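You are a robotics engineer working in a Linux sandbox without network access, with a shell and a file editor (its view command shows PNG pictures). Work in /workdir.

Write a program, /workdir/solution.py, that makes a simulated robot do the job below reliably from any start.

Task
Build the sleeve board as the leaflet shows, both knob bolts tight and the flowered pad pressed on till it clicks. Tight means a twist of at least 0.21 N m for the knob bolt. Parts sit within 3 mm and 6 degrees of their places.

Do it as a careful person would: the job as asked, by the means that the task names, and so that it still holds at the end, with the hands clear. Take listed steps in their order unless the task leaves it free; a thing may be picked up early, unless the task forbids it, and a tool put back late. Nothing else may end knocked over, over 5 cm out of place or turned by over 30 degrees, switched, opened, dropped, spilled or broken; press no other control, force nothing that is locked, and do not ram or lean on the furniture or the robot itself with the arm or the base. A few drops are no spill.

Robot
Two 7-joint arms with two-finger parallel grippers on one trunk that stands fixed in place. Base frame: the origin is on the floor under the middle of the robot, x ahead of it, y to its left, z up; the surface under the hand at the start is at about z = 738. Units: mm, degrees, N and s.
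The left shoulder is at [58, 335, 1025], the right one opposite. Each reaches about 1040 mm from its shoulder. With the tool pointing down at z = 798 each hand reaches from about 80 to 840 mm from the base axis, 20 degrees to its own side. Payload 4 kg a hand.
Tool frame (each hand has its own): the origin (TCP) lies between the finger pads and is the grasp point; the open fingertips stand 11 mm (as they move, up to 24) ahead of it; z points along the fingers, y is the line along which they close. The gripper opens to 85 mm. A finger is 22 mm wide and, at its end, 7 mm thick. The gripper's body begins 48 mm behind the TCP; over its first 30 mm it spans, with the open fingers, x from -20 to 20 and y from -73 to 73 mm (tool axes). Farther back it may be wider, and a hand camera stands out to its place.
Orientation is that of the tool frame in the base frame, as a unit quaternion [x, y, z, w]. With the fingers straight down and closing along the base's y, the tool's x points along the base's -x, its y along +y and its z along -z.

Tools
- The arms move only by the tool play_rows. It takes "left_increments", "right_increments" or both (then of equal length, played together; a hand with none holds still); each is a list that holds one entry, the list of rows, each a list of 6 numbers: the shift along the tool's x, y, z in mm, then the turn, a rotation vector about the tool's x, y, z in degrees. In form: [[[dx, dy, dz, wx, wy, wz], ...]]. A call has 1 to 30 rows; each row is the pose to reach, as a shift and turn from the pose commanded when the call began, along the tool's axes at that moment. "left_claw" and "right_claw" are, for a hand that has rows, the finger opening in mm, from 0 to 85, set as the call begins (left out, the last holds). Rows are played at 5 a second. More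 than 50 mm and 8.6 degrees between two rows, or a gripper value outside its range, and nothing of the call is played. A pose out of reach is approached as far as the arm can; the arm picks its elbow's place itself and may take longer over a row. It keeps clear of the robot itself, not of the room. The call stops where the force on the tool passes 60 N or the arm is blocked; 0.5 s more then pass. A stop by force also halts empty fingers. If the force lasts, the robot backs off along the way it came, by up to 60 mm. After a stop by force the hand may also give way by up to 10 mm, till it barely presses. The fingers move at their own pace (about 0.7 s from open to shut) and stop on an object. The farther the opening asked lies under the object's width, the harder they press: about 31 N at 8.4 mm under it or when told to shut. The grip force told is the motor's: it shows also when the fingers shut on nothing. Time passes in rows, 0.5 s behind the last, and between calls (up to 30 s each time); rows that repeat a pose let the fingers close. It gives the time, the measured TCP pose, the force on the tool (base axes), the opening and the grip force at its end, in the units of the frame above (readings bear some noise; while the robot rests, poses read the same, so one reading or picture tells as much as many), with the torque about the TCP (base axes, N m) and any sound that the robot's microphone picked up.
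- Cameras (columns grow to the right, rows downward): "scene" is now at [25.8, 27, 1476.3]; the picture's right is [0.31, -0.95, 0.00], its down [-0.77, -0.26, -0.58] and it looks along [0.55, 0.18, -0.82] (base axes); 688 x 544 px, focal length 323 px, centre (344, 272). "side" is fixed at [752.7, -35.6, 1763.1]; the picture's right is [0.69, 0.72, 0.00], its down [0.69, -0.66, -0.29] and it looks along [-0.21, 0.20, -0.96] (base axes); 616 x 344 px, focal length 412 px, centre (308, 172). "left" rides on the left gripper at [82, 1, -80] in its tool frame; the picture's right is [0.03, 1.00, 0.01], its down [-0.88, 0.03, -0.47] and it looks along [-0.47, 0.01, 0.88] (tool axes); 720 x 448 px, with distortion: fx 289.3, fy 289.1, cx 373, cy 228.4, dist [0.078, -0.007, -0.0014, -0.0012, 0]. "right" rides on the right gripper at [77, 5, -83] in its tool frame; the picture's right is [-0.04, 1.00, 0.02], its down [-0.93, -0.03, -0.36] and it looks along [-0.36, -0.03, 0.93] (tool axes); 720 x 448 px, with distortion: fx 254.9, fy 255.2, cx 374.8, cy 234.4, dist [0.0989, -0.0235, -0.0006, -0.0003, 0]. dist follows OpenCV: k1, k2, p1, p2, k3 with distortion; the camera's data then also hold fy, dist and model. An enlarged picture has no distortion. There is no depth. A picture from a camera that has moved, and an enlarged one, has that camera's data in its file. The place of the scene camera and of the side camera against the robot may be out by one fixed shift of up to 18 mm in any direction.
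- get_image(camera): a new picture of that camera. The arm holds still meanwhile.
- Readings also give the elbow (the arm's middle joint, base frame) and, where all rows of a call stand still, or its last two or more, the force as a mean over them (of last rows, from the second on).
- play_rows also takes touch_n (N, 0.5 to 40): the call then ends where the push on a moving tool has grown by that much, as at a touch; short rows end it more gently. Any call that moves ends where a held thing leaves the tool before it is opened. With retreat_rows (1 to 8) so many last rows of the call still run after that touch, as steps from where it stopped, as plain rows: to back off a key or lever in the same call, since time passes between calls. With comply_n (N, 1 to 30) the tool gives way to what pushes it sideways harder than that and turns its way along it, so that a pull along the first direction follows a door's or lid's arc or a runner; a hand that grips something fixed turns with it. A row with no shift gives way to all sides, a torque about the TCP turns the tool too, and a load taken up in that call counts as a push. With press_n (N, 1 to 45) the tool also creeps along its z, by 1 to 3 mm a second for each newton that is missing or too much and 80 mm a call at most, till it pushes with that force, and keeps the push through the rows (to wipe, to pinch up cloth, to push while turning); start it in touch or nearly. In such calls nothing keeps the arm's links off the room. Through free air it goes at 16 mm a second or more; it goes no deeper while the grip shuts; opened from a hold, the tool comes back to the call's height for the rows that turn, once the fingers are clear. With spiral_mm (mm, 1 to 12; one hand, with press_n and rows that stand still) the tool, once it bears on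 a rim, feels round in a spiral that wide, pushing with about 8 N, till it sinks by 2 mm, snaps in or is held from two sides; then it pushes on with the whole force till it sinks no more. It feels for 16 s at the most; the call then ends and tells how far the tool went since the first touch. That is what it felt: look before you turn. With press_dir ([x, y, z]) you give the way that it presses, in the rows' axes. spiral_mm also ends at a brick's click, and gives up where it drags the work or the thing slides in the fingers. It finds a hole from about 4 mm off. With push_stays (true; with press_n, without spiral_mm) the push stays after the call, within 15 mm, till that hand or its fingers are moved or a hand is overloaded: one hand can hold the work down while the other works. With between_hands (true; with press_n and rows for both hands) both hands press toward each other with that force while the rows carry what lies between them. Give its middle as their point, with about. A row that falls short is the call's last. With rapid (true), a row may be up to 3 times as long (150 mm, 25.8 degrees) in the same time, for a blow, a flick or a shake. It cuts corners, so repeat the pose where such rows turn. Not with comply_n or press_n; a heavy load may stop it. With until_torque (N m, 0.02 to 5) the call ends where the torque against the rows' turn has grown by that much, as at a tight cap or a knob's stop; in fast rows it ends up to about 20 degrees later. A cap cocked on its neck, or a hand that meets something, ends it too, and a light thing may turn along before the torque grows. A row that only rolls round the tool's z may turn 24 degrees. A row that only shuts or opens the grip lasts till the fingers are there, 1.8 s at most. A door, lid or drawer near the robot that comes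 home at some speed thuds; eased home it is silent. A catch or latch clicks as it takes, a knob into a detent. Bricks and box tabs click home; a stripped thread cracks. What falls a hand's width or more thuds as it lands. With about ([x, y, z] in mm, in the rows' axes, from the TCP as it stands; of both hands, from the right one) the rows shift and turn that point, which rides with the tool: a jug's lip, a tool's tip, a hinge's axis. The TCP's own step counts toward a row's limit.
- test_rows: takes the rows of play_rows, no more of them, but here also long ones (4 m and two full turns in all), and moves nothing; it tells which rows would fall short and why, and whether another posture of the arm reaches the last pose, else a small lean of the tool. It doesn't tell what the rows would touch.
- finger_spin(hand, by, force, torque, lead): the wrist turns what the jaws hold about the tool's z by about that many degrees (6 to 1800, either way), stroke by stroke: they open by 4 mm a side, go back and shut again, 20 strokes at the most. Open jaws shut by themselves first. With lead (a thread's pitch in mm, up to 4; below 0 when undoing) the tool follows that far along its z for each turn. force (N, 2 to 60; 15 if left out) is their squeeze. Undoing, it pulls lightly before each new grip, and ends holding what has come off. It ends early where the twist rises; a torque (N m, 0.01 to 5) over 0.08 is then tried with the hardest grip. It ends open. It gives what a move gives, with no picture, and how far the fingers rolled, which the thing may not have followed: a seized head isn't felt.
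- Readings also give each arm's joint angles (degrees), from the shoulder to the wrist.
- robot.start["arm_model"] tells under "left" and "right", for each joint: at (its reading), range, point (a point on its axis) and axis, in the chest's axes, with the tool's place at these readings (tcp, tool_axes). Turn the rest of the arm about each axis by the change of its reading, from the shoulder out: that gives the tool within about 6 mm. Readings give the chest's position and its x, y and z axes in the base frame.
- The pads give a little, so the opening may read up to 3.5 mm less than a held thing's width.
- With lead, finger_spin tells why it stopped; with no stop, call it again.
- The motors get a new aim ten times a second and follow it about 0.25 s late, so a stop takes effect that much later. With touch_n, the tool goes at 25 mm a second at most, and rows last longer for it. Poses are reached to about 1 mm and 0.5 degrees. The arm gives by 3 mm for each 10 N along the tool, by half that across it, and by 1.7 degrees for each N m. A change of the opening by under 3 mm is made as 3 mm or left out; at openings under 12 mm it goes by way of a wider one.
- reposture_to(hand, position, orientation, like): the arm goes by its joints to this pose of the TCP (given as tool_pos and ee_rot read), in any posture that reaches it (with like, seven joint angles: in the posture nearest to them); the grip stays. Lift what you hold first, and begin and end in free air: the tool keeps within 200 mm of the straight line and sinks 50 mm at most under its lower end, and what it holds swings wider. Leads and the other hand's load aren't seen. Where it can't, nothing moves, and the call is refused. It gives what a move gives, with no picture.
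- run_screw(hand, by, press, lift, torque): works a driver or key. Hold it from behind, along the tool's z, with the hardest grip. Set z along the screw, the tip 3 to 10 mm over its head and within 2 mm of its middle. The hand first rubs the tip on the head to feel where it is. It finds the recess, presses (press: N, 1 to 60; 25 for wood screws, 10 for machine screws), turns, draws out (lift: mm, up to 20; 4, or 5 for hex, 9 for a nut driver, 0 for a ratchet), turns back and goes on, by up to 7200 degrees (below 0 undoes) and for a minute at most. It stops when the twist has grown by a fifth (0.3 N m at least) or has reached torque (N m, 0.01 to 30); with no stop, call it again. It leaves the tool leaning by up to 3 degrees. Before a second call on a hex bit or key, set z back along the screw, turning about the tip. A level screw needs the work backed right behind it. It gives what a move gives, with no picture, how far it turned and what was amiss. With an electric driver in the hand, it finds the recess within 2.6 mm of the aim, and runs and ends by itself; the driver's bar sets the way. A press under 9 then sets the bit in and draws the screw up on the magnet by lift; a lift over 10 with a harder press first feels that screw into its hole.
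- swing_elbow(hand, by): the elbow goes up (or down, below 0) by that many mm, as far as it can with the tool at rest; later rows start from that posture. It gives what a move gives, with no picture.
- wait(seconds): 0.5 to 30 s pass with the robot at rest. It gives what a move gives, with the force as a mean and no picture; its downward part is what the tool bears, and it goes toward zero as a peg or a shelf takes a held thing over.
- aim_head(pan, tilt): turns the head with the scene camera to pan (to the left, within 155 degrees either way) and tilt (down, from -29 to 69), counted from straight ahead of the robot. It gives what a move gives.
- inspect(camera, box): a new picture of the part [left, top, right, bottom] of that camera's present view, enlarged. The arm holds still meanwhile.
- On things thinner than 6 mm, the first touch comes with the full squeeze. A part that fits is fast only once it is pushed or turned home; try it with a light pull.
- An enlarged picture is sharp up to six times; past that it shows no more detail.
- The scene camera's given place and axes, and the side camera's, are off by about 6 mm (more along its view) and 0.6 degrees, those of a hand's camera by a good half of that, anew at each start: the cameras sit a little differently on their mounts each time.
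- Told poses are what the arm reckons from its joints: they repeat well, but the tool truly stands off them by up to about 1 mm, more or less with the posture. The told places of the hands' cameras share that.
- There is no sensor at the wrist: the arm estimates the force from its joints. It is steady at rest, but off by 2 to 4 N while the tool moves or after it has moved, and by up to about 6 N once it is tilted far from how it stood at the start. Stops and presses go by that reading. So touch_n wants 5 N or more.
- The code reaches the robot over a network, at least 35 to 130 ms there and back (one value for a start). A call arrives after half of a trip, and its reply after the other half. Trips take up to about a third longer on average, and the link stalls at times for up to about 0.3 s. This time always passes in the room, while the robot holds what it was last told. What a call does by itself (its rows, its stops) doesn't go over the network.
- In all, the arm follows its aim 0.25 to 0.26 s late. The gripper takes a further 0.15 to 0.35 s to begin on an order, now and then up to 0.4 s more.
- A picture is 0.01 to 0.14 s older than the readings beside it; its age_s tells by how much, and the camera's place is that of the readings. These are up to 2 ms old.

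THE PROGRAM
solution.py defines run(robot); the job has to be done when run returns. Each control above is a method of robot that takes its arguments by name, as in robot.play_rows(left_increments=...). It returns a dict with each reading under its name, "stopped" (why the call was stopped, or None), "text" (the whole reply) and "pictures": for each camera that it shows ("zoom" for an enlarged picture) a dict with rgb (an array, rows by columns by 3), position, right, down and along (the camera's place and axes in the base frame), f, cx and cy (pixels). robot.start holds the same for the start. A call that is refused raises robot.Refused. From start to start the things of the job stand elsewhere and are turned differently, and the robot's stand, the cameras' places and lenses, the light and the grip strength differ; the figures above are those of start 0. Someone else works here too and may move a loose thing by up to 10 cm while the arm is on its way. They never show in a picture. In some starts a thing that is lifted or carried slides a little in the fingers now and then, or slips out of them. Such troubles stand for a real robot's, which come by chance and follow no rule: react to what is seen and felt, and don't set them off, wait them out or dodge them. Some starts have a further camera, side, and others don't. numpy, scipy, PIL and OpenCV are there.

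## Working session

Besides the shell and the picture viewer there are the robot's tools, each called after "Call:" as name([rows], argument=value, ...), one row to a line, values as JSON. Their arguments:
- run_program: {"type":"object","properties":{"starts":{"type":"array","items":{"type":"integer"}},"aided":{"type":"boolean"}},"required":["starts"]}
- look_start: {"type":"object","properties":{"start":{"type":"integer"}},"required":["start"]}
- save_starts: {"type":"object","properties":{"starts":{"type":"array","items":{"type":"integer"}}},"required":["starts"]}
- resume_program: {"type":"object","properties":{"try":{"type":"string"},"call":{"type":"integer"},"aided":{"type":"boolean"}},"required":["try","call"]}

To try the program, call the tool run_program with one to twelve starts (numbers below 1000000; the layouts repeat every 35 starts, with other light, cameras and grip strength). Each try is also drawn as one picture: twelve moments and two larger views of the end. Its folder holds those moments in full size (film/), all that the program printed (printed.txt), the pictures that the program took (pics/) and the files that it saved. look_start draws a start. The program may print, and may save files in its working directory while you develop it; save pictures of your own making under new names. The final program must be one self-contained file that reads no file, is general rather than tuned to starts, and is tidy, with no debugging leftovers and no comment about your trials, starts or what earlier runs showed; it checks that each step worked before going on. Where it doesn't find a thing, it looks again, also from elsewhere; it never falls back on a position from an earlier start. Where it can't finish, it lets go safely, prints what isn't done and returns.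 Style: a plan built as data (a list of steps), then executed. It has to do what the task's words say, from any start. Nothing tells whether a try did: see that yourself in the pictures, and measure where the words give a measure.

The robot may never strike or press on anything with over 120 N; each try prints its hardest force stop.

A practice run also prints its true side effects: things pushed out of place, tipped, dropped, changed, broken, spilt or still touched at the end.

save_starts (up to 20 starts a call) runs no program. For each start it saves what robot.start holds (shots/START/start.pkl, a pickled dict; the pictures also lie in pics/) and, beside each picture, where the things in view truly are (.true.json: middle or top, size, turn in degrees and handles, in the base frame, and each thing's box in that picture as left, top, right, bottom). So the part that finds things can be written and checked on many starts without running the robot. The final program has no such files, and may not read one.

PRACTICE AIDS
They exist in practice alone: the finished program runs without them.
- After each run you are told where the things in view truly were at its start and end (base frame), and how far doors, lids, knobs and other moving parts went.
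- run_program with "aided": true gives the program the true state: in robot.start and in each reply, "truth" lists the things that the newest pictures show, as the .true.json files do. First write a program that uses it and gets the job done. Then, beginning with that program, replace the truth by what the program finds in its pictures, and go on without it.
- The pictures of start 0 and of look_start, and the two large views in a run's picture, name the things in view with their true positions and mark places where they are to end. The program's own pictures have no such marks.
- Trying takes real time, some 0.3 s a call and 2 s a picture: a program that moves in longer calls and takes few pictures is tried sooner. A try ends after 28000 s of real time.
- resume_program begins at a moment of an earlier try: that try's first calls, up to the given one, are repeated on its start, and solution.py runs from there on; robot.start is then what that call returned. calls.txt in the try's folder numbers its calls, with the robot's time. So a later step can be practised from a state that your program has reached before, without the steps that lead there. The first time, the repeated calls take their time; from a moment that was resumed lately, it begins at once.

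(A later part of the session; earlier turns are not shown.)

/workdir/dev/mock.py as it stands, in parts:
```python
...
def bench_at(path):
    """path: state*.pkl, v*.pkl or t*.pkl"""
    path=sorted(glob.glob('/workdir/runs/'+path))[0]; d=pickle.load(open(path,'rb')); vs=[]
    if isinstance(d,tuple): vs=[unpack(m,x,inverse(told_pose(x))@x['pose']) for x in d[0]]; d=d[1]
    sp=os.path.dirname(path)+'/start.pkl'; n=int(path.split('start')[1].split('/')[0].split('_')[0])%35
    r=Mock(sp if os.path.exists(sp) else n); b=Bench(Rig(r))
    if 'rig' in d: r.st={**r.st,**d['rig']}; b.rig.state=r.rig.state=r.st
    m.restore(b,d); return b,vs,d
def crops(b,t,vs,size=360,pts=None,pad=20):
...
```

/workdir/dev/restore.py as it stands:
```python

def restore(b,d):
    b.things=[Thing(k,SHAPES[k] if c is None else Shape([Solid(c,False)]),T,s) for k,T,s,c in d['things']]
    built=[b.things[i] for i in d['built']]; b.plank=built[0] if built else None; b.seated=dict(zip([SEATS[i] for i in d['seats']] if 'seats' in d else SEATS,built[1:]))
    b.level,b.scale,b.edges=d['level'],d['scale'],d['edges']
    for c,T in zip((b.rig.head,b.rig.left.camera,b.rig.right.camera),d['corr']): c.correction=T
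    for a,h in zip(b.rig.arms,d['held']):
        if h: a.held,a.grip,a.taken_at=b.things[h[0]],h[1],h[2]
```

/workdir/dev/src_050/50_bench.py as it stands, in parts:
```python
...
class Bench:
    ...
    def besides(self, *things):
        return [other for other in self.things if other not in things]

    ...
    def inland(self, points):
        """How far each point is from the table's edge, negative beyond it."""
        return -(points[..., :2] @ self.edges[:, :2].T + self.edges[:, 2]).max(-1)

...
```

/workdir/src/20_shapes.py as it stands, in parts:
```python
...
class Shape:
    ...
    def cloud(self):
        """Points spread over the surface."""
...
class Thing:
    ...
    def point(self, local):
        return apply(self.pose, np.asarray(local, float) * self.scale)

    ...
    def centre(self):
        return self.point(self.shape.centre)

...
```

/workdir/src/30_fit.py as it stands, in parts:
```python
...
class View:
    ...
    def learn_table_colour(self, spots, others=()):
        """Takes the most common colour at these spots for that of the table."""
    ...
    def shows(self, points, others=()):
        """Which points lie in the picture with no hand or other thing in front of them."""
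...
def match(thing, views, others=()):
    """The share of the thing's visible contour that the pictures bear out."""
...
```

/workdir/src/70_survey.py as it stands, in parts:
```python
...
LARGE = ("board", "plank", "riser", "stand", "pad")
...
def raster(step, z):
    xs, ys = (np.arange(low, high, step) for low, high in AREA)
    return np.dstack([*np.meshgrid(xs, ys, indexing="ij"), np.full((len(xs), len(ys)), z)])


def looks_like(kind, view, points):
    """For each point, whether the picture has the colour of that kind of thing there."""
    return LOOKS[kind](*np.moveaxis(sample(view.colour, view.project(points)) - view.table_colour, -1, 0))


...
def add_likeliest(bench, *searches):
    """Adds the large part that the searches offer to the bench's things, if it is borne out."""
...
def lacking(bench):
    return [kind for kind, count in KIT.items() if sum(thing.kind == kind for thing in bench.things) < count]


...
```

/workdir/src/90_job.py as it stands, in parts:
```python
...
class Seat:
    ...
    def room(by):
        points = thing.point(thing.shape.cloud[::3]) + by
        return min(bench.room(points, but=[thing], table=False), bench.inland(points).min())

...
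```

```bash
cd /workdir && ls runs/058_start215 | tr '\n' ' ' | cut -c1-3000; echo; sed -n '1,30p;107,126p' runs/058_start215/log.txt | cut -c1-420; cat dev/around.py; cat dev/mock.py
```

```text
calls.txt f0038_plank.jpg f0056_stand.jpg f0083_dowel.jpg f0088_dowel.jpg f0093_dowel.jpg f0098_dowel.jpg f0121_dowel.jpg f0126_dowel.jpg f0151_dowel.jpg f0156_dowel.jpg f0172_dowel.jpg f0176_dowel.jpg f0188_dowel.jpg f0192_dowel.jpg f0217_dowel.jpg f0245_dowel.jpg f0255_dowel.jpg f0259_dowel.jpg f0278_dowel.jpg f0299_riser.jpg f0311_riser.jpg f0315_riser.jpg f0344_riser.jpg f0364_dowel.jpg f0376_dowel.jpg f0380_dowel.jpg f0400_dowel.jpg f0436_dowel.jpg f0447_dowel.jpg f0451_dowel.jpg f0471_dowel.jpg f0492_board.jpg f0508_board.jpg f0574_dowel.jpg f0576_dowel.jpg f0645_dowel.jpg f0647_dowel.jpg f0716_dowel.jpg f0718_dowel.jpg f0787_dowel.jpg f0789_dowel.jpg f0819_dowel.jpg f0822_dowel.jpg f0827_board.jpg f0841_board.jpg f0845_board.jpg f0860_board.jpg f0879_washer.jpg f0888_washer.jpg f0891_washer.jpg f0909_washer.jpg f0915_washer.jpg f0927_washer.jpg f0930_washer.jpg f0941_washer.jpg f0946_bolt.jpg f0956_bolt.jpg f0959_bolt.jpg f0998_bolt.jpg f1003_bolt.jpg f1016_bolt.jpg f1020_bolt.jpg f1068_bolt.jpg f1078_bolt.jpg f1085_bolt.jpg f1097_bolt.jpg f1100_bolt.jpg f1110_bolt.jpg f1121_bolt.jpg f1136_bolt.jpg f1144_pad.jpg f1171_pad.jpg f1182_pad.jpg f1186_pad.jpg f1206_pad.jpg film film.png log.txt pics printed.txt solution.py start.pkl state0003_00.pkl state0057_01.pkl state0172_02.pkl state0242_03.pkl state0295_04.pkl state0360_05.pkl state0429_06.pkl state0488_07.pkl state0576_07.pkl state0647_07.pkl state0718_07.pkl state0789_07.pkl state0822_07.pkl state0875_08.pkl state0909_09.pkl state0941_10.pkl state0998_11.pkl state1068_12.pkl state1138_13.pkl state1167_13.pkl state1263_14.pkl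 stock0077.pkl stock0113.pkl stock0142.pkl stock0168.pkl stock0530.pkl stock0543.pkl stock0556.pkl stock0572.pkl stock0601.pkl stock0614.pkl stock0627.pkl stock0643.pkl stock0672.pkl stock0685.pkl stock0698.pkl stock0714.pkl stock0743.pkl stock0756.pkl stock0769.pkl stock0785.pkl stock0814.pkl stock1167.pkl t0508.pkl t0576.pkl t0647.pkl t0718.pkl t0789.pkl t1144.pkl v0176.pkl v0188.pkl v0192.pkl v0217.pkl v0245.pkl v0255.pkl v0259.pkl v0278.pkl v0299.pkl v0311.pkl v0315.pkl v0344.pkl v0364.pkl v0376.pkl v0380.pkl v0400.pkl v0436.pkl v0447.pkl v0451.pkl v0471.pkl v0492.pkl v0508.pkl v0574.pkl v0576.pkl v0645.pkl v0647.pkl v0716.pkl v0718.pkl v0787.pkl v0789.pkl v0819.pkl v0822.pkl v0827.pkl v0841.pkl v0845.pkl v0860.pkl v0879.pkl v0888.pkl v0891.pkl v0909.pkl v0915.pkl v0927.pkl v0930.pkl v0941.pkl v0946.pkl v0956.pkl v0959.pkl v0998.pkl v1003.pkl v1016.pkl v1020.pkl v1068.pkl v1073.pkl v1078.pkl v1085.pkl v1097.pkl v1100.pkl v1110.pkl v1121.pkl v1136.pkl v1144.pkl v1171.pkl v1182.pkl v1186.pkl v1206.pkl 

[3] STEP 0 measure the table and the cameras cpu 0
[38]   calibrate_hand plank[658.2  72.  756.5] y-99.7 t0.0  m0.93 0.89 0.99 0.99 0.81 1.00 0.88 0.99 0.82 s0.9792 z747.7
[56]   calibrate_hand stand[ 629.7 -271.3  768.1] y-102.4 t0.0  m0.86 0.88 0.88 0.84 0.85 0.83 0.86 0.86 0.88 s0.9788 z747.5
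[57] STEP 1 find the parts cpu 21
[77]    rod 0.88 washer[ 637.7 -238.4  791.4] y-0.0 t2.7
[77]    rod 0.76 washer[ 623.2 -304.2  791.6] y-0.0 t2.0
[77]    rod 0.80 dowel[ 610.2 -371.3  767.9] y0.0 t2.1
[77]    rod 0.81 dowel[ 697.1 -128.4  767.6] y0.0 t1.4
[77]    rod 0.39 dowel[534.6 194.5 765.3] y-149.7 t41.2
[77]    rod 0.38 dowel[562.3 101.6 766.2] y-116.9 t46.0
[77]    rod 0.37 dowel[536.2 199.5 762.6] y-104.3 t68.2
[77]    rod 0.37 dowel[533.  134.3 763.7] y-113.0 t68.2
[77]    rod 0.71 bolt[ 507.6 -115.2  757.3] y-60.4 t82.2
[77]    rod 0.71 bolt[ 469.2 -285.6  757. ] y-105.3 t83.2
[77] stock board[798.4  51.1 759.3] y86.2 t0.1 riser[759.4 447.1 777.1] y28.2 t0.0 stand[ 630.4 -272.   768.1] y-102.4 t0.2 pad[1004.3 -215.   756.5] y77.3 t0.0 leaflet[1009.8 -102.4  895.2] y-11.1 t0.0 washer[ 637.7 -238.4  790.1] y-0.0 t0.0 washer[ 623.2 -304.2  790.1] y0.0 t0.0 dowel[ 610.2 -371.3  767.3] y0.0 t0.0 dowel[ 697.1 -128.4  767.3] y0.0 t0.0 bolt[ 507.6 -115.2  757.3] y-60.4 t82.2 bolt[ 469.2 -285.6  75
[83]   locate dowel[535.9 194.5 767.1] y-96.1 t30.1  m0.30 0.14 0.49 0.25
[88]   locate dowel[562.   96.  769.2] y-136.3 t46.3  m0.34 0.27 0.31 0.48
[93]   locate dowel[534.3 207.5 761.3] y-86.6 t68.9  m0.34 0.40 0.30 0.30
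[98]   locate dowel[532.6 129.5 764.3] y-104.5 t48.1  m0.17 0.09 0.26 0.15
[113]    rod 0.67 dowel[554.6  16.  767.9] y-111.1 t26.6
[113]    rod 0.66 dowel[558.7  25.6 760.4] y-113.6 t67.0
[113]    rod 0.66 dowel[558.1  24.1 762. ] y-113.7 t66.2
[113]    rod 0.64 dowel[528.8   5.7 765.2] y-109.1 t45.2
[113]    rod 0.54 dowel[562.6  34.1 757. ] y65.6 t92.8
[113]    rod 0.58 dowel[561.2  31.  758.9] y-115.6 t79.3
[113] stock | lacking ['dowel'] 6
[121]   locate dowel[551.5   8.5 784.3] y0.8 t0.1  m0.95 0.97 0.93 0.94
[126]   locate dowel[558.4  26.6 764.2] y-108.6 t76.2  m0.44 0.43 0.45 0.46
[142]    rod 0.60 dowel[532.6 132.8 766.9] y-92.9 t46.1
[142]    rod 0.53 dowel[555.8  96.4 768.3] y-0.0 t1.4
[488] STEP 7 set the board on the dowels cpu 115
[492]   locate board[797.3  51.5 759.2] y86.3 t0.1  m0.97 0.98 0.92 1.00
[492]   locate board[797.3  51.5 759.2] y86.3 t0.1  m0.97 0.98 0.92 1.00
[497] picked board left cost 3.6 lean 30 open 7.7 of 7.3 F 32.0 {'makeshift': True}
[500]   ! play_rows ["stopped in row 7 (left hand): the force on the tool changed by as much as was asked; the commanded pose now lies on the row's line, as far along as the tool got"]
[501]   ! play_rows ["stopped in row 3 (left hand): the force on the tool changed by as much as was asked; the commanded pose now lies on the row's line, as far along as the tool got"]
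[502]   ! play_rows ["stopped in row 2 (left hand): the force on the tool changed by as much as was asked; the commanded pose now lies on the row's line, as far along as the tool got"]
[508]   locate board[599.7 246.  759.2] y74.7 t0.0  m0.32 0.54 0.02 0.47
[508]   locate board[599.7 246.  759.2] y74.7 t0.0  m0.32 0.54 0.02 0.47
[508] TROUBLE the board is not where it was seen | press_in bring fetch pick examine 78.0 25.2
[508] RECOVER
[530]    rod 0.88 washer[ 637.8 -238.8  791.5] y-0.0 t2.5
[530]    rod 0.75 washer[ 622.8 -304.5  791.4] y0.0 t2.0
[530]    rod 0.70 bolt[ 507.4 -115.3  757.7] y-60.5 t82.5
[530]    rod 0.64 bolt[ 468.1 -284.6  759.3] y-104.5 t85.1
[530] stock board[578.8 210.3 776.9] y74.7 t0.6 stand[ 630.6 -272.2  767.9] y-102.5 t0.3 washer[ 637.8 -238.8  789.8] y-0.0 t0.0 washer[ 622.8 -304.5  790. ] y0.0 t0.0 bolt[ 507.4 -115.3  757.3] y-60.5 t82.2 bolt[ 468.1 -284.6  757.3] y-104.5 t82.2 | lacking ['pad'] 0
[543] stock | lacking ['pad'] 0
[556] stock | lacking ['pad'] 0
[572] stock pad[561.1 205.1 815.8] y152.9 t32.5 | lacking [] 0
[574]   measure_seated dowel[678.1 184.7 818.4] y-99.9 t0.3  m0.93 0.93
from mock import *
rows=[]
for a in sys.argv[1:]:
    p,c=a.split('@'); c=np.array(c.split(','),float)
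    b,vs,d=bench_at(p); ims=[]
    for v in (vs+vs)[:3]:
        q=v.project(c[:3]); k=420/(2*c[3]/v.pixel_size(c[:3]))
        ims.append(cv2.warpAffine(np.ascontiguousarray(v.rgb[...,::-1]),np.c_[np.eye(2)*k,210-k*q],(420,420)))
    rows.append(np.hstack(ims))
cv2.imwrite('/tmp/o.png',np.vstack(rows))
import sys,os; sys.path.insert(0,'/workdir/dev')
from off import *
import json
m=use(globals())
class Mock(Fake):
    def __init__(s,n):
        Fake.__init__(s,n); s.st={k:v for k,v in s.start.items() if k!='pictures'}; s.st.update(stopped=None,text=''); s.rig=Rig(Fake(n)); s.rig.state=s.st
    def cam(s,c): return s.rig.head if c=='scene' else getattr(s.rig,c).camera
    def get_image(s,camera,box=None):
        c=s.cam(camera); T=c.pose; k=c.size[0]/(box[2]-box[0]) if box else 1; o=box[:2] if box else (0,0)
        return {**s.st,'pictures':{'zoom' if box else camera:dict(rgb=np.full((int(c.size[1]),int(c.size[0]),3),99,np.uint8),position=T[:3,3],right=T[:3,0],down=T[:3,1],along=T[:3,2],f=c.f*k,cx=(c.middle[0]-o[0])*k,cy=(c.middle[1]-o[1])*k)}}
    inspect=get_image
    def put(s,a,T,q):
        s.st={**s.st,a.name+'_tool_pos':T[:3,3],a.name+'_ee_rot':Rotation.from_matrix(T[:3,:3]).as_quat(),a.name+'_joint angles':a.joints if q is None else q,a.name+'_elbow':a.shoulder+a.to_wrist(T)*.55+Z*200}; s.rig.state=s.st
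    def play_rows(s,**k):
        json.dumps(k)
        for a in s.rig.arms:
            if a.name+'_increments' in k:
                Ts=[a.tool@pose(rot(r[3:]),r[:3]) for r in k[a.name+'_increments'][0]]; s.put(a,Ts[-1],a.follow(Ts,a.joints))
                c=k.get(a.name+'_claw')
                if c is not None:
                    f=sys._getframe()
                    while f and c==0:
                        if f.f_code.co_name=='pick': c=f.f_locals['grasp'].width
                        if f.f_code.co_name=='hold_work': c=48
                        f=f.f_back
                    s.st[a.name+'_opening']=c; s.st[a.name+'_gripper_force']=30*(k[a.name+'_claw']==0)
        return {**s.st,'heard':'snap'}
    def reposture_to(s,hand,position,orientation,like): s.put(getattr(s.rig,hand),pose(Rotation.from_quat(orientation).as_matrix(),position),like); return s.st
    def swing_elbow(s,**k): return s.st
    def finger_spin(s,**k): return {**s.st,'stopped':'torque asked'}

exec(open('/workdir/dev/restore.py').read(),m.__dict__)
def bench_at(path):
    """path: state*.pkl, v*.pkl or t*.pkl"""
    path=sorted(glob.glob('/workdir/runs/'+path))[0]; d=pickle.load(open(path,'rb')); vs=[]
    if isinstance(d,tuple): vs=[unpack(m,x,inverse(told_pose(x))@x['pose']) for x in d[0]]; d=d[1]
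    sp=os.path.dirname(path)+'/start.pkl'; n=int(path.split('start')[1].split('/')[0].split('_')[0])%35
    r=Mock(sp if os.path.exists(sp) else n); b=Bench(Rig(r))
    if 'rig' in d: r.st={**r.st,**d['rig']}; b.rig.state=r.rig.state=r.st
    m.restore(b,d); return b,vs,d
def crops(b,t,vs,size=360,pts=None,pad=20):
    ims=[]
    for v in vs:
        p=v.project(t.point(t.shape.cloud) if pts is None else pts); lo,hi=p.min(0),p.max(0); k=size/(max(hi-lo)+pad); o=size/2-k*(lo+hi)/2
        im=cv2.warpAffine(np.ascontiguousarray(v.rgb[...,::-1]),np.c_[np.eye(2)*k,o],(size,size))
        for u in {t,*b.built}:
            for x,y in v.project(v.contour(u,b.things)[0])*k+o: cv2.circle(im,(int(round(x)),int(round(y))),1,(0,255,0) if u is t else (0,200,255),-1)
        ims.append(im)
    return np.hstack(ims)
```

View /workdir/runs/058_start215/film.png

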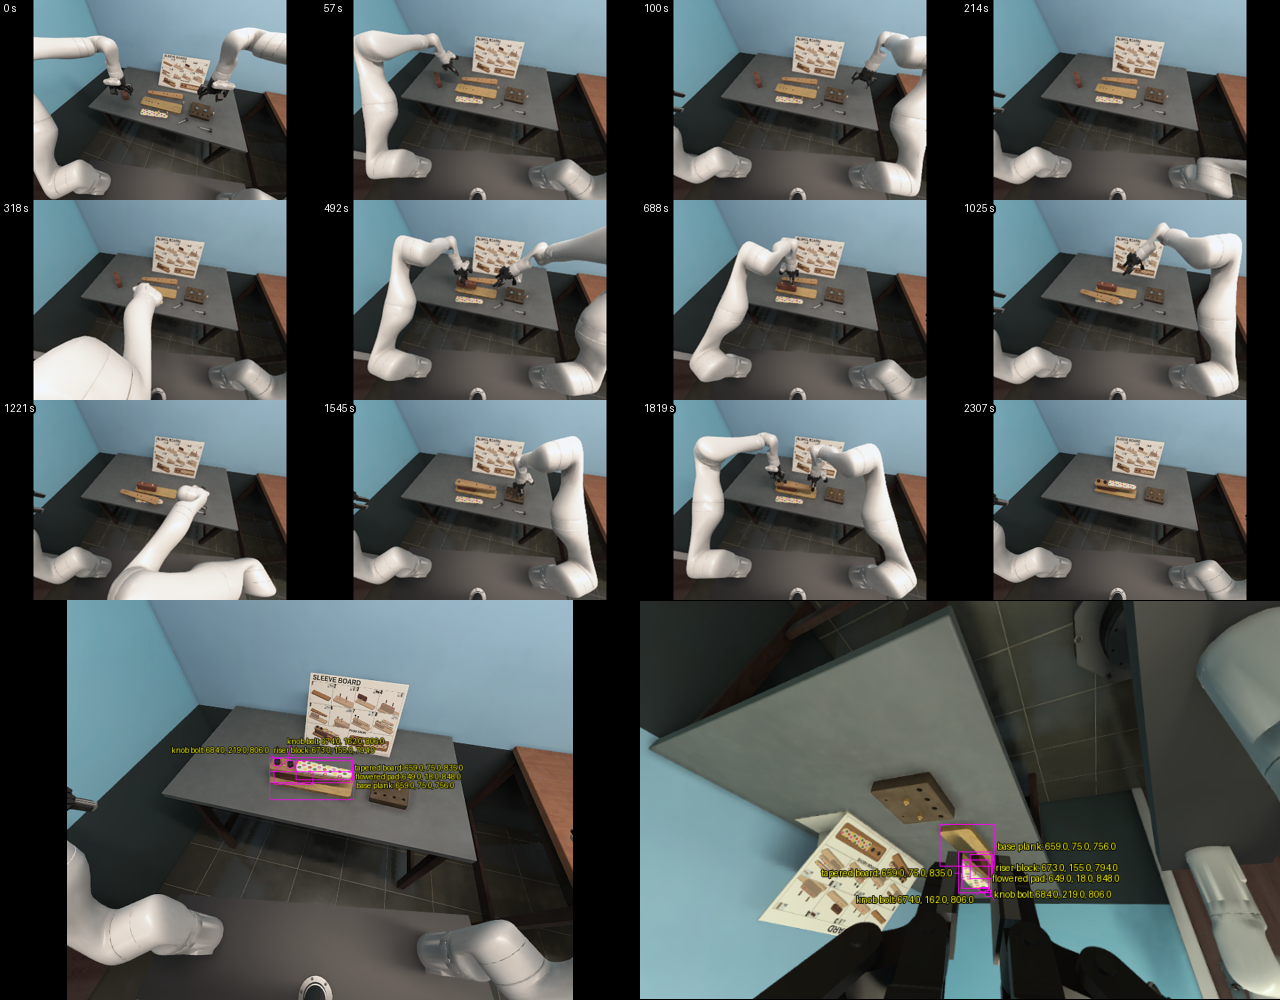

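```bash
cd /workdir && cat > /tmp/a.py <<'EOF'
from mock import *
import time
rows=[]
for name in ('stock0077','stock0572','stock0643','stock0814'):
    b,vs,d=bench_at(f'058_start215/{name}*')
    spots=raster(20,b.level)
    for v in vs: v.learn_table_colour(spots[b.inland(spots)>10],b.things)
    for kind in [k for k in lacking(b) if k in LARGE and k!='pad']:
        add_likeliest(b,*(s(b,kind,vs) for s in (lying_flat,lying_raised,lying_anyhow)))
    print(name,[(t.kind,t.centre.round()) for t in b.things])
    best=(0,None)
    for s in (lying_flat,lying_raised,lying_anyhow):
        for offers in s(b,'pad',vs):
            for t,c in offers.items():
                if c>0.4: print('  ',s.__name__,t.centre.round(),round(t.tilt),round(c,2),[round(match(t,[v],b.things),2) for v in vs],[round(v.shows(t.point(t.shape.cloud)[::5],b.things).mean(),2) for v in vs],'room',round(b.room(t.point(t.shape.cloud)),1))
                best=max(best,(c,t),key=lambda e:e[0])
    rows.append(crops(b,best[1],(vs+vs)[:3],380,pad=80))
cv2.imwrite('/tmp/o.png',np.vstack(rows))
EOF
time dev/py /tmp/a.py
```

```text
stock0077 [('plank', array([658.,  72., 757.])), ('board', array([798.,  51., 759.])), ('riser', array([759., 447., 777.])), ('stand', array([ 629., -272.,  768.]))]
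   lying_flat [551. 117. 757.] 0 0.74 [0.74, 0.6, 0.47] [np.float64(1.0), np.float64(1.0), np.float64(1.0)] room -0.0
   lying_flat [552. 120. 757.] 0 0.66 [0.66, 0.61, 0.47] [np.float64(1.0), np.float64(1.0), np.float64(1.0)] room -0.0
   lying_flat [1024. -219.  757.] 0 0.56 [0.56, 0.2, 0.13] [np.float64(1.0), np.float64(1.0), np.float64(1.0)] room -0.0
   lying_flat [1004. -215.  757.] 0 0.81 [0.81, 0.37, 0.2] [np.float64(1.0), np.float64(1.0), np.float64(1.0)] room -0.0
   lying_flat [ 892. -190.  757.] 0 0.73 [0.73, 0.31, 0.3] [np.float64(1.0), np.float64(1.0), np.float64(1.0)] room -0.0
   lying_flat [ 902. -198.  757.] 0 0.6 [0.6, 0.49, 0.49] [np.float64(1.0), np.float64(1.0), np.float64(1.0)] room -0.0
   lying_flat [749. 108. 757.] 0 0.71 [0.63, 0.71, 0.64] [np.float64(0.92), np.float64(0.79), np.float64(0.89)] room -0.1
   lying_flat [554. 117. 756.] 0 0.67 [0.7, 0.67, 0.54] [np.float64(1.0), np.float64(1.0), np.float64(1.0)] room -0.4
   lying_flat [552. 120. 757.] 0 0.61 [0.63, 0.61, 0.46] [np.float64(1.0), np.float64(1.0), np.float64(1.0)] room -0.1
   lying_flat [ 892. -188.  757.] 0 0.47 [0.44, 0.47, 0.39] [np.float64(1.0), np.float64(1.0), np.float64(1.0)] room 0.0
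   lying_flat [ 900. -195.  757.] 0 0.43 [0.37, 0.43, 0.79] [np.float64(1.0), np.float64(1.0), np.float64(1.0)] room -0.0
   lying_flat [ 903. -180.  756.] 0 0.73 [0.49, 0.46, 0.73] [np.float64(1.0), np.float64(1.0), np.float64(1.0)] room -0.1
   lying_flat [ 901. -193.  757.] 0 0.79 [0.5, 0.41, 0.79] [np.float64(1.0), np.float64(1.0), np.float64(1.0)] room -0.0
   lying_flat [ 896. -196.  757.] 0 0.46 [0.4, 0.36, 0.46] [np.float64(1.0), np.float64(1.0), np.float64(1.0)] room -0.0
   lying_flat [ 907. -139.  757.] 0 0.43 [0.24, 0.27, 0.43] [np.float64(1.0), np.float64(1.0), np.float64(1.0)] room -0.0
   lying_flat [ 907. -146.  757.] 0 0.56 [0.26, 0.33, 0.56] [np.float64(1.0), np.float64(1.0), np.float64(1.0)] room -0.0
   lying_raised [552. 118. 758.] 5 0.85 [0.9, 0.87, 0.79] [np.float64(1.0), np.float64(1.0), np.float64(1.0)] room -1.3
   lying_raised [553. 119. 756.] 7 0.68 [0.7, 0.67, 0.66] [np.float64(1.0), np.float64(1.0), np.float64(1.0)] room -5.1
   lying_raised [737.  87. 822.] 17 0.44 [0.77, 0.5, 0.06] [np.float64(1.0), np.float64(1.0), np.float64(1.0)] room 29.2
   lying_raised [740.  85. 822.] 20 0.5 [0.69, 0.7, 0.06] [np.float64(1.0), np.float64(1.0), np.float64(0.97)] room 23.8
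   lying_raised [753.  49. 781.] 11 0.57 [0.2, 0.79, 0.71] [np.float64(1.0), np.float64(1.0), np.float64(1.0)] room 9.5
   lying_raised [757.  39. 796.] 26 0.46 [0.47, 0.63, 0.29] [np.float64(1.0), np.float64(1.0), np.float64(1.0)] room 18.8
   lying_raised [709.   1. 848.] 18 0.46 [0.63, 0.63, 0.06] [np.float64(1.0), np.float64(1.0), np.float64(0.95)] room 49.8
   lying_raised [699.  76. 858.] 20 0.56 [0.69, 0.74, 0.09] [np.float64(1.0), np.float64(1.0), np.float64(0.74)] room 60.0
   lying_raised [723.  82. 835.] 14 0.51 [0.67, 0.7, 0.07] [np.float64(1.0), np.float64(1.0), np.float64(0.9)] room 39.6
   lying_anyhow [923. -93. 756.] 1 0.48 [0.5, 0.47, 0.47] [np.float64(1.0), np.float64(1.0), np.float64(1.0)] room -0.7
   lying_anyhow [944.  23. 758.] 4 0.5 [0.54, 0.5, 0.46] [np.float64(1.0), np.float64(1.0), np.float64(1.0)] room -0.3
   lying_anyhow [946.  28. 756.] 1 0.54 [0.59, 0.53, 0.5] [np.float64(1.0), np.float64(1.0), np.float64(1.0)] room -1.3
stock0572 [('plank', array([658.,  73., 756.])), ('dowel', array([677., 189., 771.])), ('dowel', array([662.,  97., 771.])), ('riser', array([671., 153., 795.])), ('dowel', array([677., 189., 818.])), ('dowel', array([662.,  97., 818.])), ('leaflet', array([1010., -102.,  895.])), ('board', array([578., 211., 777.])), ('stand', array([ 630., -272.,  768.])), ('washer', array([ 638., -239.,  790.])), ('washer', array([ 623., -304.,  790.])), ('bolt', array([ 507., -115.,  757.])), ('bolt', array([ 468., -285.,  757.]))]
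   lying_raised [583. 266. 801.] 18 0.86 [0.93, 0.76] [np.float64(0.94), np.float64(0.7)] room 0.5
   lying_raised [581. 267. 818.] 12 0.56 [0.61, 0.49] [np.float64(0.91), np.float64(0.54)] room 7.3
   lying_raised [561. 205. 816.] 32 0.79 [0.82, 0.78] [np.float64(0.6), np.float64(0.91)] room 5.3
   lying_raised [565. 209. 804.] 12 0.6 [0.62, 0.57] [np.float64(0.82), np.float64(0.83)] room 3.8
stock0643 [('plank', array([658.,  73., 756.])), ('dowel', array([677., 188., 771.])), ('dowel', array([662.,  96., 771.])), ('riser', array([671., 153., 795.])), ('dowel', array([678., 187., 818.])), ('dowel', array([662.,  97., 817.])), ('leaflet', array([1010., -102.,  895.])), ('board', array([578., 211., 777.])), ('stand', array([ 630., -272.,  768.])), ('washer', array([ 638., -239.,  790.])), ('washer', array([ 623., -305.,  790.])), ('bolt', array([ 508., -115.,  757.])), ('bolt', array([ 469., -286.,  757.]))]
   lying_raised [584. 267. 801.] 17 0.87 [0.93, 0.78] [np.float64(0.94), np.float64(0.71)] room -0.9
   lying_raised [576. 274. 817.] 19 0.56 [0.65, 0.43] [np.float64(0.88), np.float64(0.61)] room -5.2
   lying_raised [561. 203. 816.] 30 0.78 [0.84, 0.74] [np.float64(0.6), np.float64(0.91)] room 6.5
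   lying_raised [570. 224. 808.] 7 0.63 [0.62, 0.64] [np.float64(0.86), np.float64(0.75)] room 8.3
stock0814 [('plank', array([659.,  72., 756.])), ('dowel', array([678., 188., 771.])), ('dowel', array([663.,  96., 771.])), ('riser', array([672., 153., 794.])), ('dowel', array([678., 186., 818.])), ('dowel', array([662.,  97., 817.])), ('leaflet', array([1010., -102.,  895.])), ('board', array([579., 211., 777.])), ('stand', array([ 630., -272.,  768.]))]
   lying_flat [565.  26. 757.] 0 0.53 [0.59, 0.25, 0.55] [np.float64(0.57), np.float64(0.33), np.float64(0.68)] room -0.5
   lying_flat [568.  43. 757.] 0 0.53 [0.55, 0.37, 0.53] [np.float64(0.6), np.float64(0.33), np.float64(0.71)] room -0.4
   lying_raised [512. 149. 859.] 22 0.42 [0.63, 0.39, 0.13] [np.float64(1.0), np.float64(1.0), np.float64(0.61)] room 37.8
   lying_raised [496. 146. 869.] 5 0.43 [0.61, 0.37, 0.15] [np.float64(1.0), np.float64(1.0), np.float64(0.47)] room 60.0
   lying_raised [524. 222. 861.] 5 0.59 [0.76, 0.53, 0.0] [np.float64(1.0), np.float64(1.0), np.float64(0.25)] room 55.2
   lying_raised [523. 224. 866.] 11 0.41 [0.33, 0.57, 0.06] [np.float64(1.0), np.float64(1.0), np.float64(0.18)] room 60.0
   lying_anyhow [868.  -4. 835.] 21 0.6 [0.63, 0.18, 0.79] [np.float64(1.0), np.float64(0.97), np.float64(1.0)] room 2.6
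real	1m32.396s
user	1m38.070s
sys	0m0.880s
```

View /tmp/o.png

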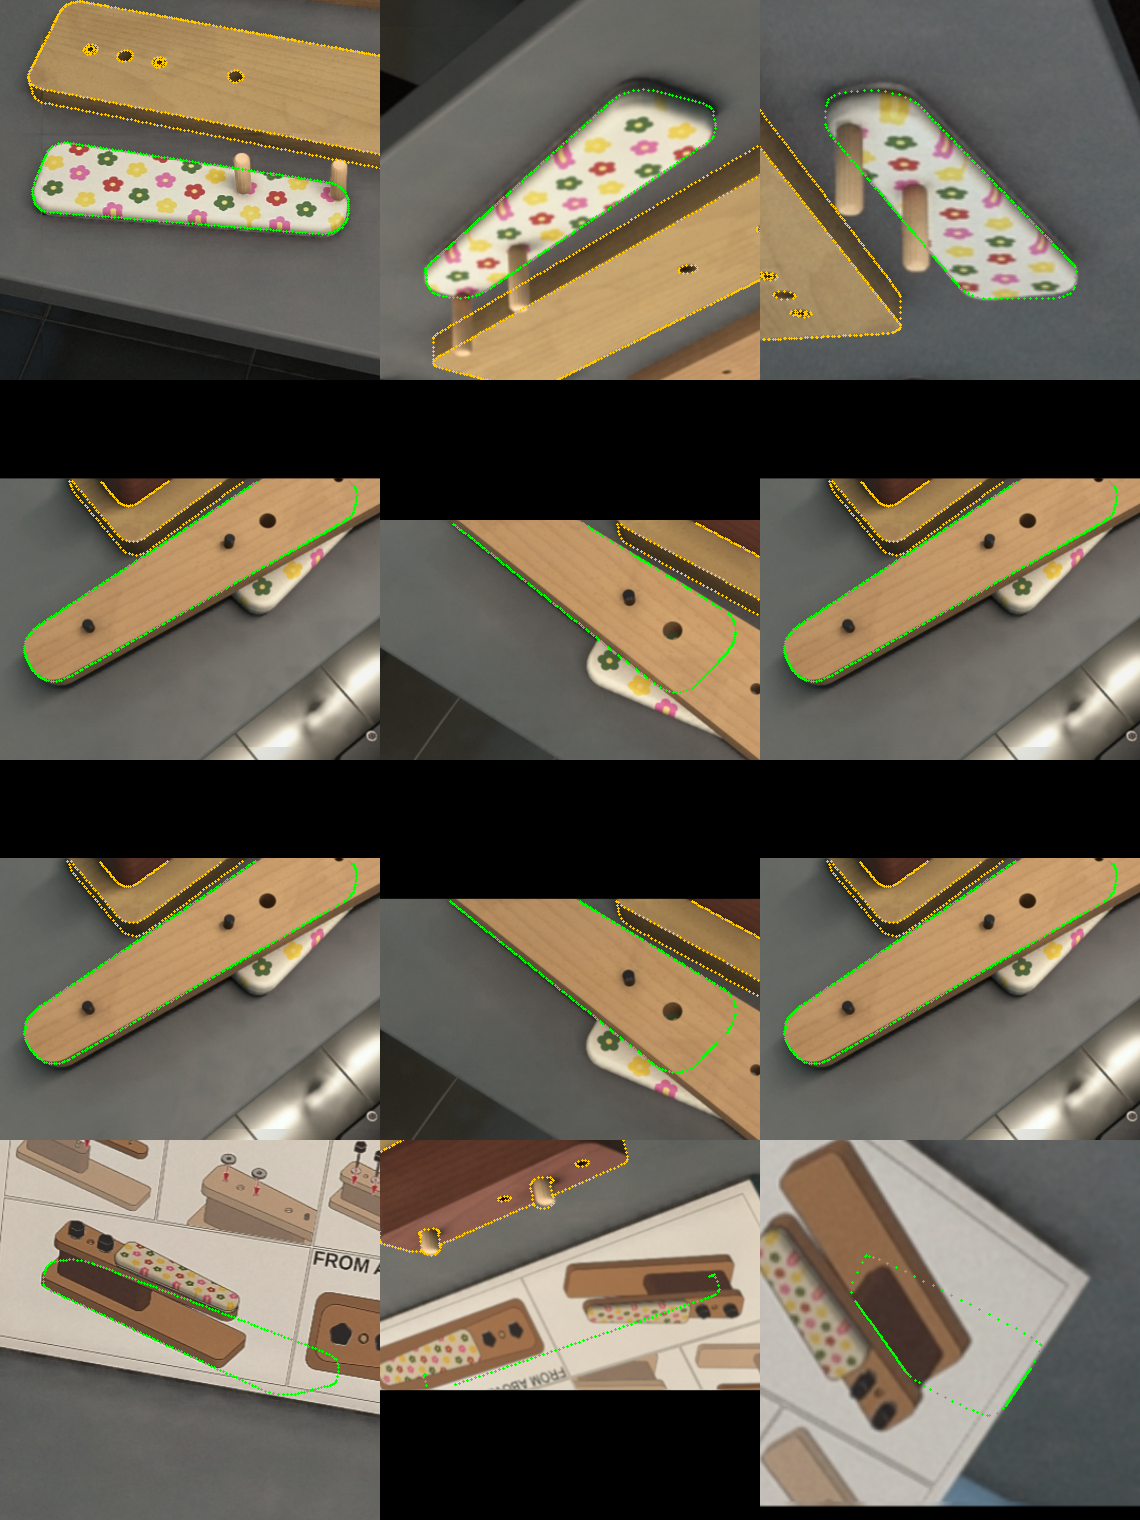

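```bash
cd /workdir && ls runs | tr '\n' ' '; ls runs/*/stock*.pkl | wc -l; cat > /tmp/a.py <<'EOF'
from mock import *
import re
out=[]
for run in sorted(glob.glob('/workdir/runs/0[2-5]*')):
    r=os.path.basename(run)
    st=sorted(glob.glob(run+'/stock*.pkl')); s2=sorted(glob.glob(run+'/state*_02.pkl'))
    if not st or not s2: continue
    try:
        b,vs,d=bench_at(r+'/'+os.path.basename(st[0])); b2,_,_=bench_at(r+'/'+os.path.basename(s2[0]))
    except Exception as e: print(r,'skip',repr(e)[:50]); continue
    spots=raster(20,b.level)
    for v in vs: v.learn_table_colour(spots[b.inland(spots)>10],b.things)
    line=r
    for kind in('pad','board','plank'):
        t=[t for t in b2.things if t.kind==kind][0]
        face=t.point(t.shape.cloud[t.shape.cloud[:,2]>15.9])
        line+=' '+kind+' '+' '.join('%.2f'%looks_like('leaflet',v,face[v.shows(face,b2.besides(t))]).mean() for v in vs)
    print(line,flush=True)
EOF
time dev/py /tmp/a.py 2>&1 | grep -v -i warn | grep -v 'ret = \|line+='
```

```text
003_start0 005_start0 006_start0 006_start35 006_start70 007_start0 008_start0 009_start0 010_start0 011_start0 012_start17 013_start0 013_start17 013_start20 014_start0 014_start17 015_start0 015_start9 016_start0 016_start9 017_start0 017_start12 017_start29 017_start3 018_start0 019_start0 020_start17 020_start18 020_start20 020_start21 020_start22 020_start26 020_start28 020_start3 020_start34 020_start4 020_start5 020_start7 021_start17 021_start20 021_start21 021_start3 021_start4 021_start7 022_start105 022_start106 022_start114 022_start123 023_start105 023_start106 024_start105 025_start105 025_start106 025_start107 025_start114 026_start108 026_start109 026_start112 026_start119 026_start122 026_start125 027_start109 028_start110 028_start131 028_start134 028_start136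 028_start154 028_start157 029_start136 030_start175 030_start181 030_start183 030_start184 030_start185 030_start186 031_start187 031_start188 031_start190 031_start191 031_start193 031_start194 032_start188 033_start191 034_start187 035_start193 036_start190 037_start194 038_start193 039_start190 040_start194 041_start187 042_start193 043_start190 044_start194 045_start193 046_start194 047_start194 048_start193 049_start194 050_start196 050_start197 050_start198 050_start199 050_start200 050_start202 050_start203 050_start205 050_start207 050_start208 050_start209 051_start208 052_start202 053_start203 054_start208 055_start202 056_start202 057_start199 058_start210 058_start211 058_start212 058_start213 058_start214 058_start215 058_start216 058_start217 058_start218 058_start219 058_start220 058_start221 327
022_start105 pad 0.59 0.60 0.54 board 0.00 0.00 0.00 plank 0.00 0.00 0.00
022_start106 pad 0.65 0.64 0.74 board 0.00 0.00 0.00 plank 0.00 0.00 0.00
022_start114 pad 0.64 0.61 0.57 board 0.00 0.00 0.00 plank 0.00 0.00 0.00
022_start123 pad 0.66 0.59 0.61 board 0.00 0.00 0.00 plank 0.00 0.00 0.00
023_start105 pad 0.61 0.57 0.53 board 0.00 0.00 0.00 plank 0.00 0.00 0.00
023_start106 pad 0.65 0.63 0.70 board 0.00 0.00 0.00 plank 0.00 0.00 0.00
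025_start105 pad 0.61 0.57 0.54 board 0.00 0.00 0.00 plank 0.00 0.00 0.00
025_start106 pad 0.65 0.64 0.72 board 0.00 0.00 0.00 plank 0.00 0.00 0.00
025_start107 pad 0.62 0.61 0.56 board 0.00 0.00 0.00 plank 0.00 0.00 0.00
025_start114 pad 0.63 0.63 0.58 board 0.00 0.00 0.00 plank 0.00 0.00 0.00
026_start108 pad 0.62 0.63 0.51 board 0.00 0.00 0.00 plank 0.00 0.00 0.00
026_start109 pad 0.66 0.68 0.72 board 0.00 0.00 0.00 plank 0.00 0.00 0.00
026_start112 pad 0.69 0.68 0.73 board 0.00 0.00 0.00 plank 0.00 0.00 0.00
026_start119 pad 0.62 0.58 0.59 board 0.00 0.00 0.00 plank 0.00 0.00 0.00
026_start122 pad 0.65 0.61 0.47 board 0.00 0.00 0.00 plank 0.00 0.00 0.00
026_start125 pad 0.62 0.63 0.56 board 0.00 0.00 0.00 plank 0.00 0.00 0.00
028_start110 pad 0.73 0.51 0.65 board 0.00 0.00 0.00 plank 0.00 0.00 0.00
028_start131 pad 0.64 0.62 0.63 board 0.00 0.00 0.00 plank 0.00 0.00 0.00
028_start134 pad 0.68 0.65 0.67 board 0.00 0.00 0.00 plank 0.00 0.00 0.00
028_start136 pad 0.61 0.59 0.56 board 0.00 0.00 0.00 plank 0.00 0.00 0.00
028_start154 pad 0.60 0.59 0.58 board 0.00 0.00 0.00 plank 0.00 0.00 0.00
028_start157 pad 0.63 0.56 0.49 board 0.00 0.00 0.00 plank 0.00 0.00 0.00
030_start175 pad 0.65 0.64 0.65 board 0.00 0.00 0.00 plank 0.00 0.00 0.00
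030_start181 pad 0.65 0.64 0.67 board 0.00 0.00 0.00 plank 0.00 0.00 0.00
030_start183 pad 0.61 0.61 0.53 board 0.00 0.00 0.00 plank 0.00 0.00 0.00
030_start184 pad 0.64 0.60 0.61 board 0.00 0.00 0.00 plank 0.00 0.00 0.00
030_start185 pad 0.66 0.64 0.66 board 0.00 0.00 0.00 plank 0.00 0.00 0.00
030_start186 pad 0.63 0.55 0.68 board 0.00 0.00 0.00 plank 0.00 0.00 0.00
031_start187 pad 0.70 0.63 0.66 board 0.00 0.00 0.00 plank 0.00 0.00 0.00
031_start188 pad 0.65 0.59 0.64 board 0.00 0.00 0.00 plank 0.00 0.00 0.00
031_start190 pad 0.69 0.68 0.59 board 0.00 0.00 0.00 plank 0.00 0.00 0.00
031_start191 pad 0.64 0.60 0.64 board 0.00 0.00 0.00 plank 0.00 0.00 0.00
031_start193 pad 0.69 0.67 0.65 board 0.00 0.00 0.00 plank 0.00 0.00 0.00
031_start194 pad 0.60 0.51 0.56 board 0.00 0.00 0.00 plank 0.00 0.00 0.00
050_start196 pad 0.60 0.59 0.56 board 0.00 0.00 0.00 plank 0.00 0.00 0.00
050_start197 pad 0.61 0.52 0.57 board 0.00 0.00 0.00 plank 0.00 0.00 0.00
050_start198 pad 0.65 0.67 0.67 board 0.00 0.00 0.00 plank 0.00 0.00 0.00
050_start199 pad 0.65 0.61 0.53 board 0.00 0.00 0.00 plank 0.00 0.00 0.00
050_start200 pad 0.65 0.61 0.72 board 0.00 0.00 0.00 plank 0.00 0.00 0.00
050_start202 pad 0.62 0.56 0.58 board 0.00 0.00 0.00 plank 0.00 0.00 0.00
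050_start203 pad 0.69 0.73 0.69 board 0.00 0.00 0.00 plank 0.00 0.00 0.00
050_start205 pad 0.64 0.59 0.56 board 0.00 0.00 0.00 plank 0.00 0.00 0.00
050_start207 pad 0.64 0.71 0.69 board 0.00 0.00 0.00 plank 0.00 0.00 0.00
050_start208 pad 0.65 0.65 0.63 board 0.00 0.00 0.00 plank 0.00 0.00 0.00
050_start209 pad 0.61 0.60 0.52 board 0.00 0.00 0.00 plank 0.00 0.00 0.00
058_start210 pad 0.65 0.59 0.67 board 0.00 0.00 0.00 plank 0.00 0.00 0.00
058_start211 pad 0.67 0.68 nan board 0.00 0.00 0.00 plank 0.00 0.00 0.00
058_start212 pad 0.70 0.72 0.75 board 0.00 0.00 0.00 plank 0.00 0.00 0.00
058_start213 pad 0.65 0.61 0.60 board 0.00 0.00 0.00 plank 0.00 0.00 0.00
058_start214 pad 0.59 0.54 0.38 board 0.00 0.00 0.00 plank 0.00 0.00 0.00
058_start215 pad nan nan nan board 0.00 0.00 0.00 plank 0.00 0.00 0.00
058_start216 pad 0.64 0.64 0.62 board 0.00 0.00 0.00 plank 0.00 0.00 0.00
058_start217 pad 0.66 0.67 0.78 board 0.00 0.00 0.00 plank 0.00 0.00 0.00
058_start218 pad 0.58 0.55 0.43 board 0.00 0.00 0.00 plank 0.00 0.00 0.00
058_start219 pad 0.64 0.58 0.58 board 0.00 0.00 0.00 plank 0.00 0.00 0.00
058_start220 pad nan nan nan board 0.00 0.00 0.00 plank 0.00 0.00 0.00
058_start221 pad 0.61 0.63 0.57 board 0.00 0.00 0.00 plank 0.00 0.00 0.00
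real	0m22.204s
user	0m20.882s
sys	0m0.553s
```

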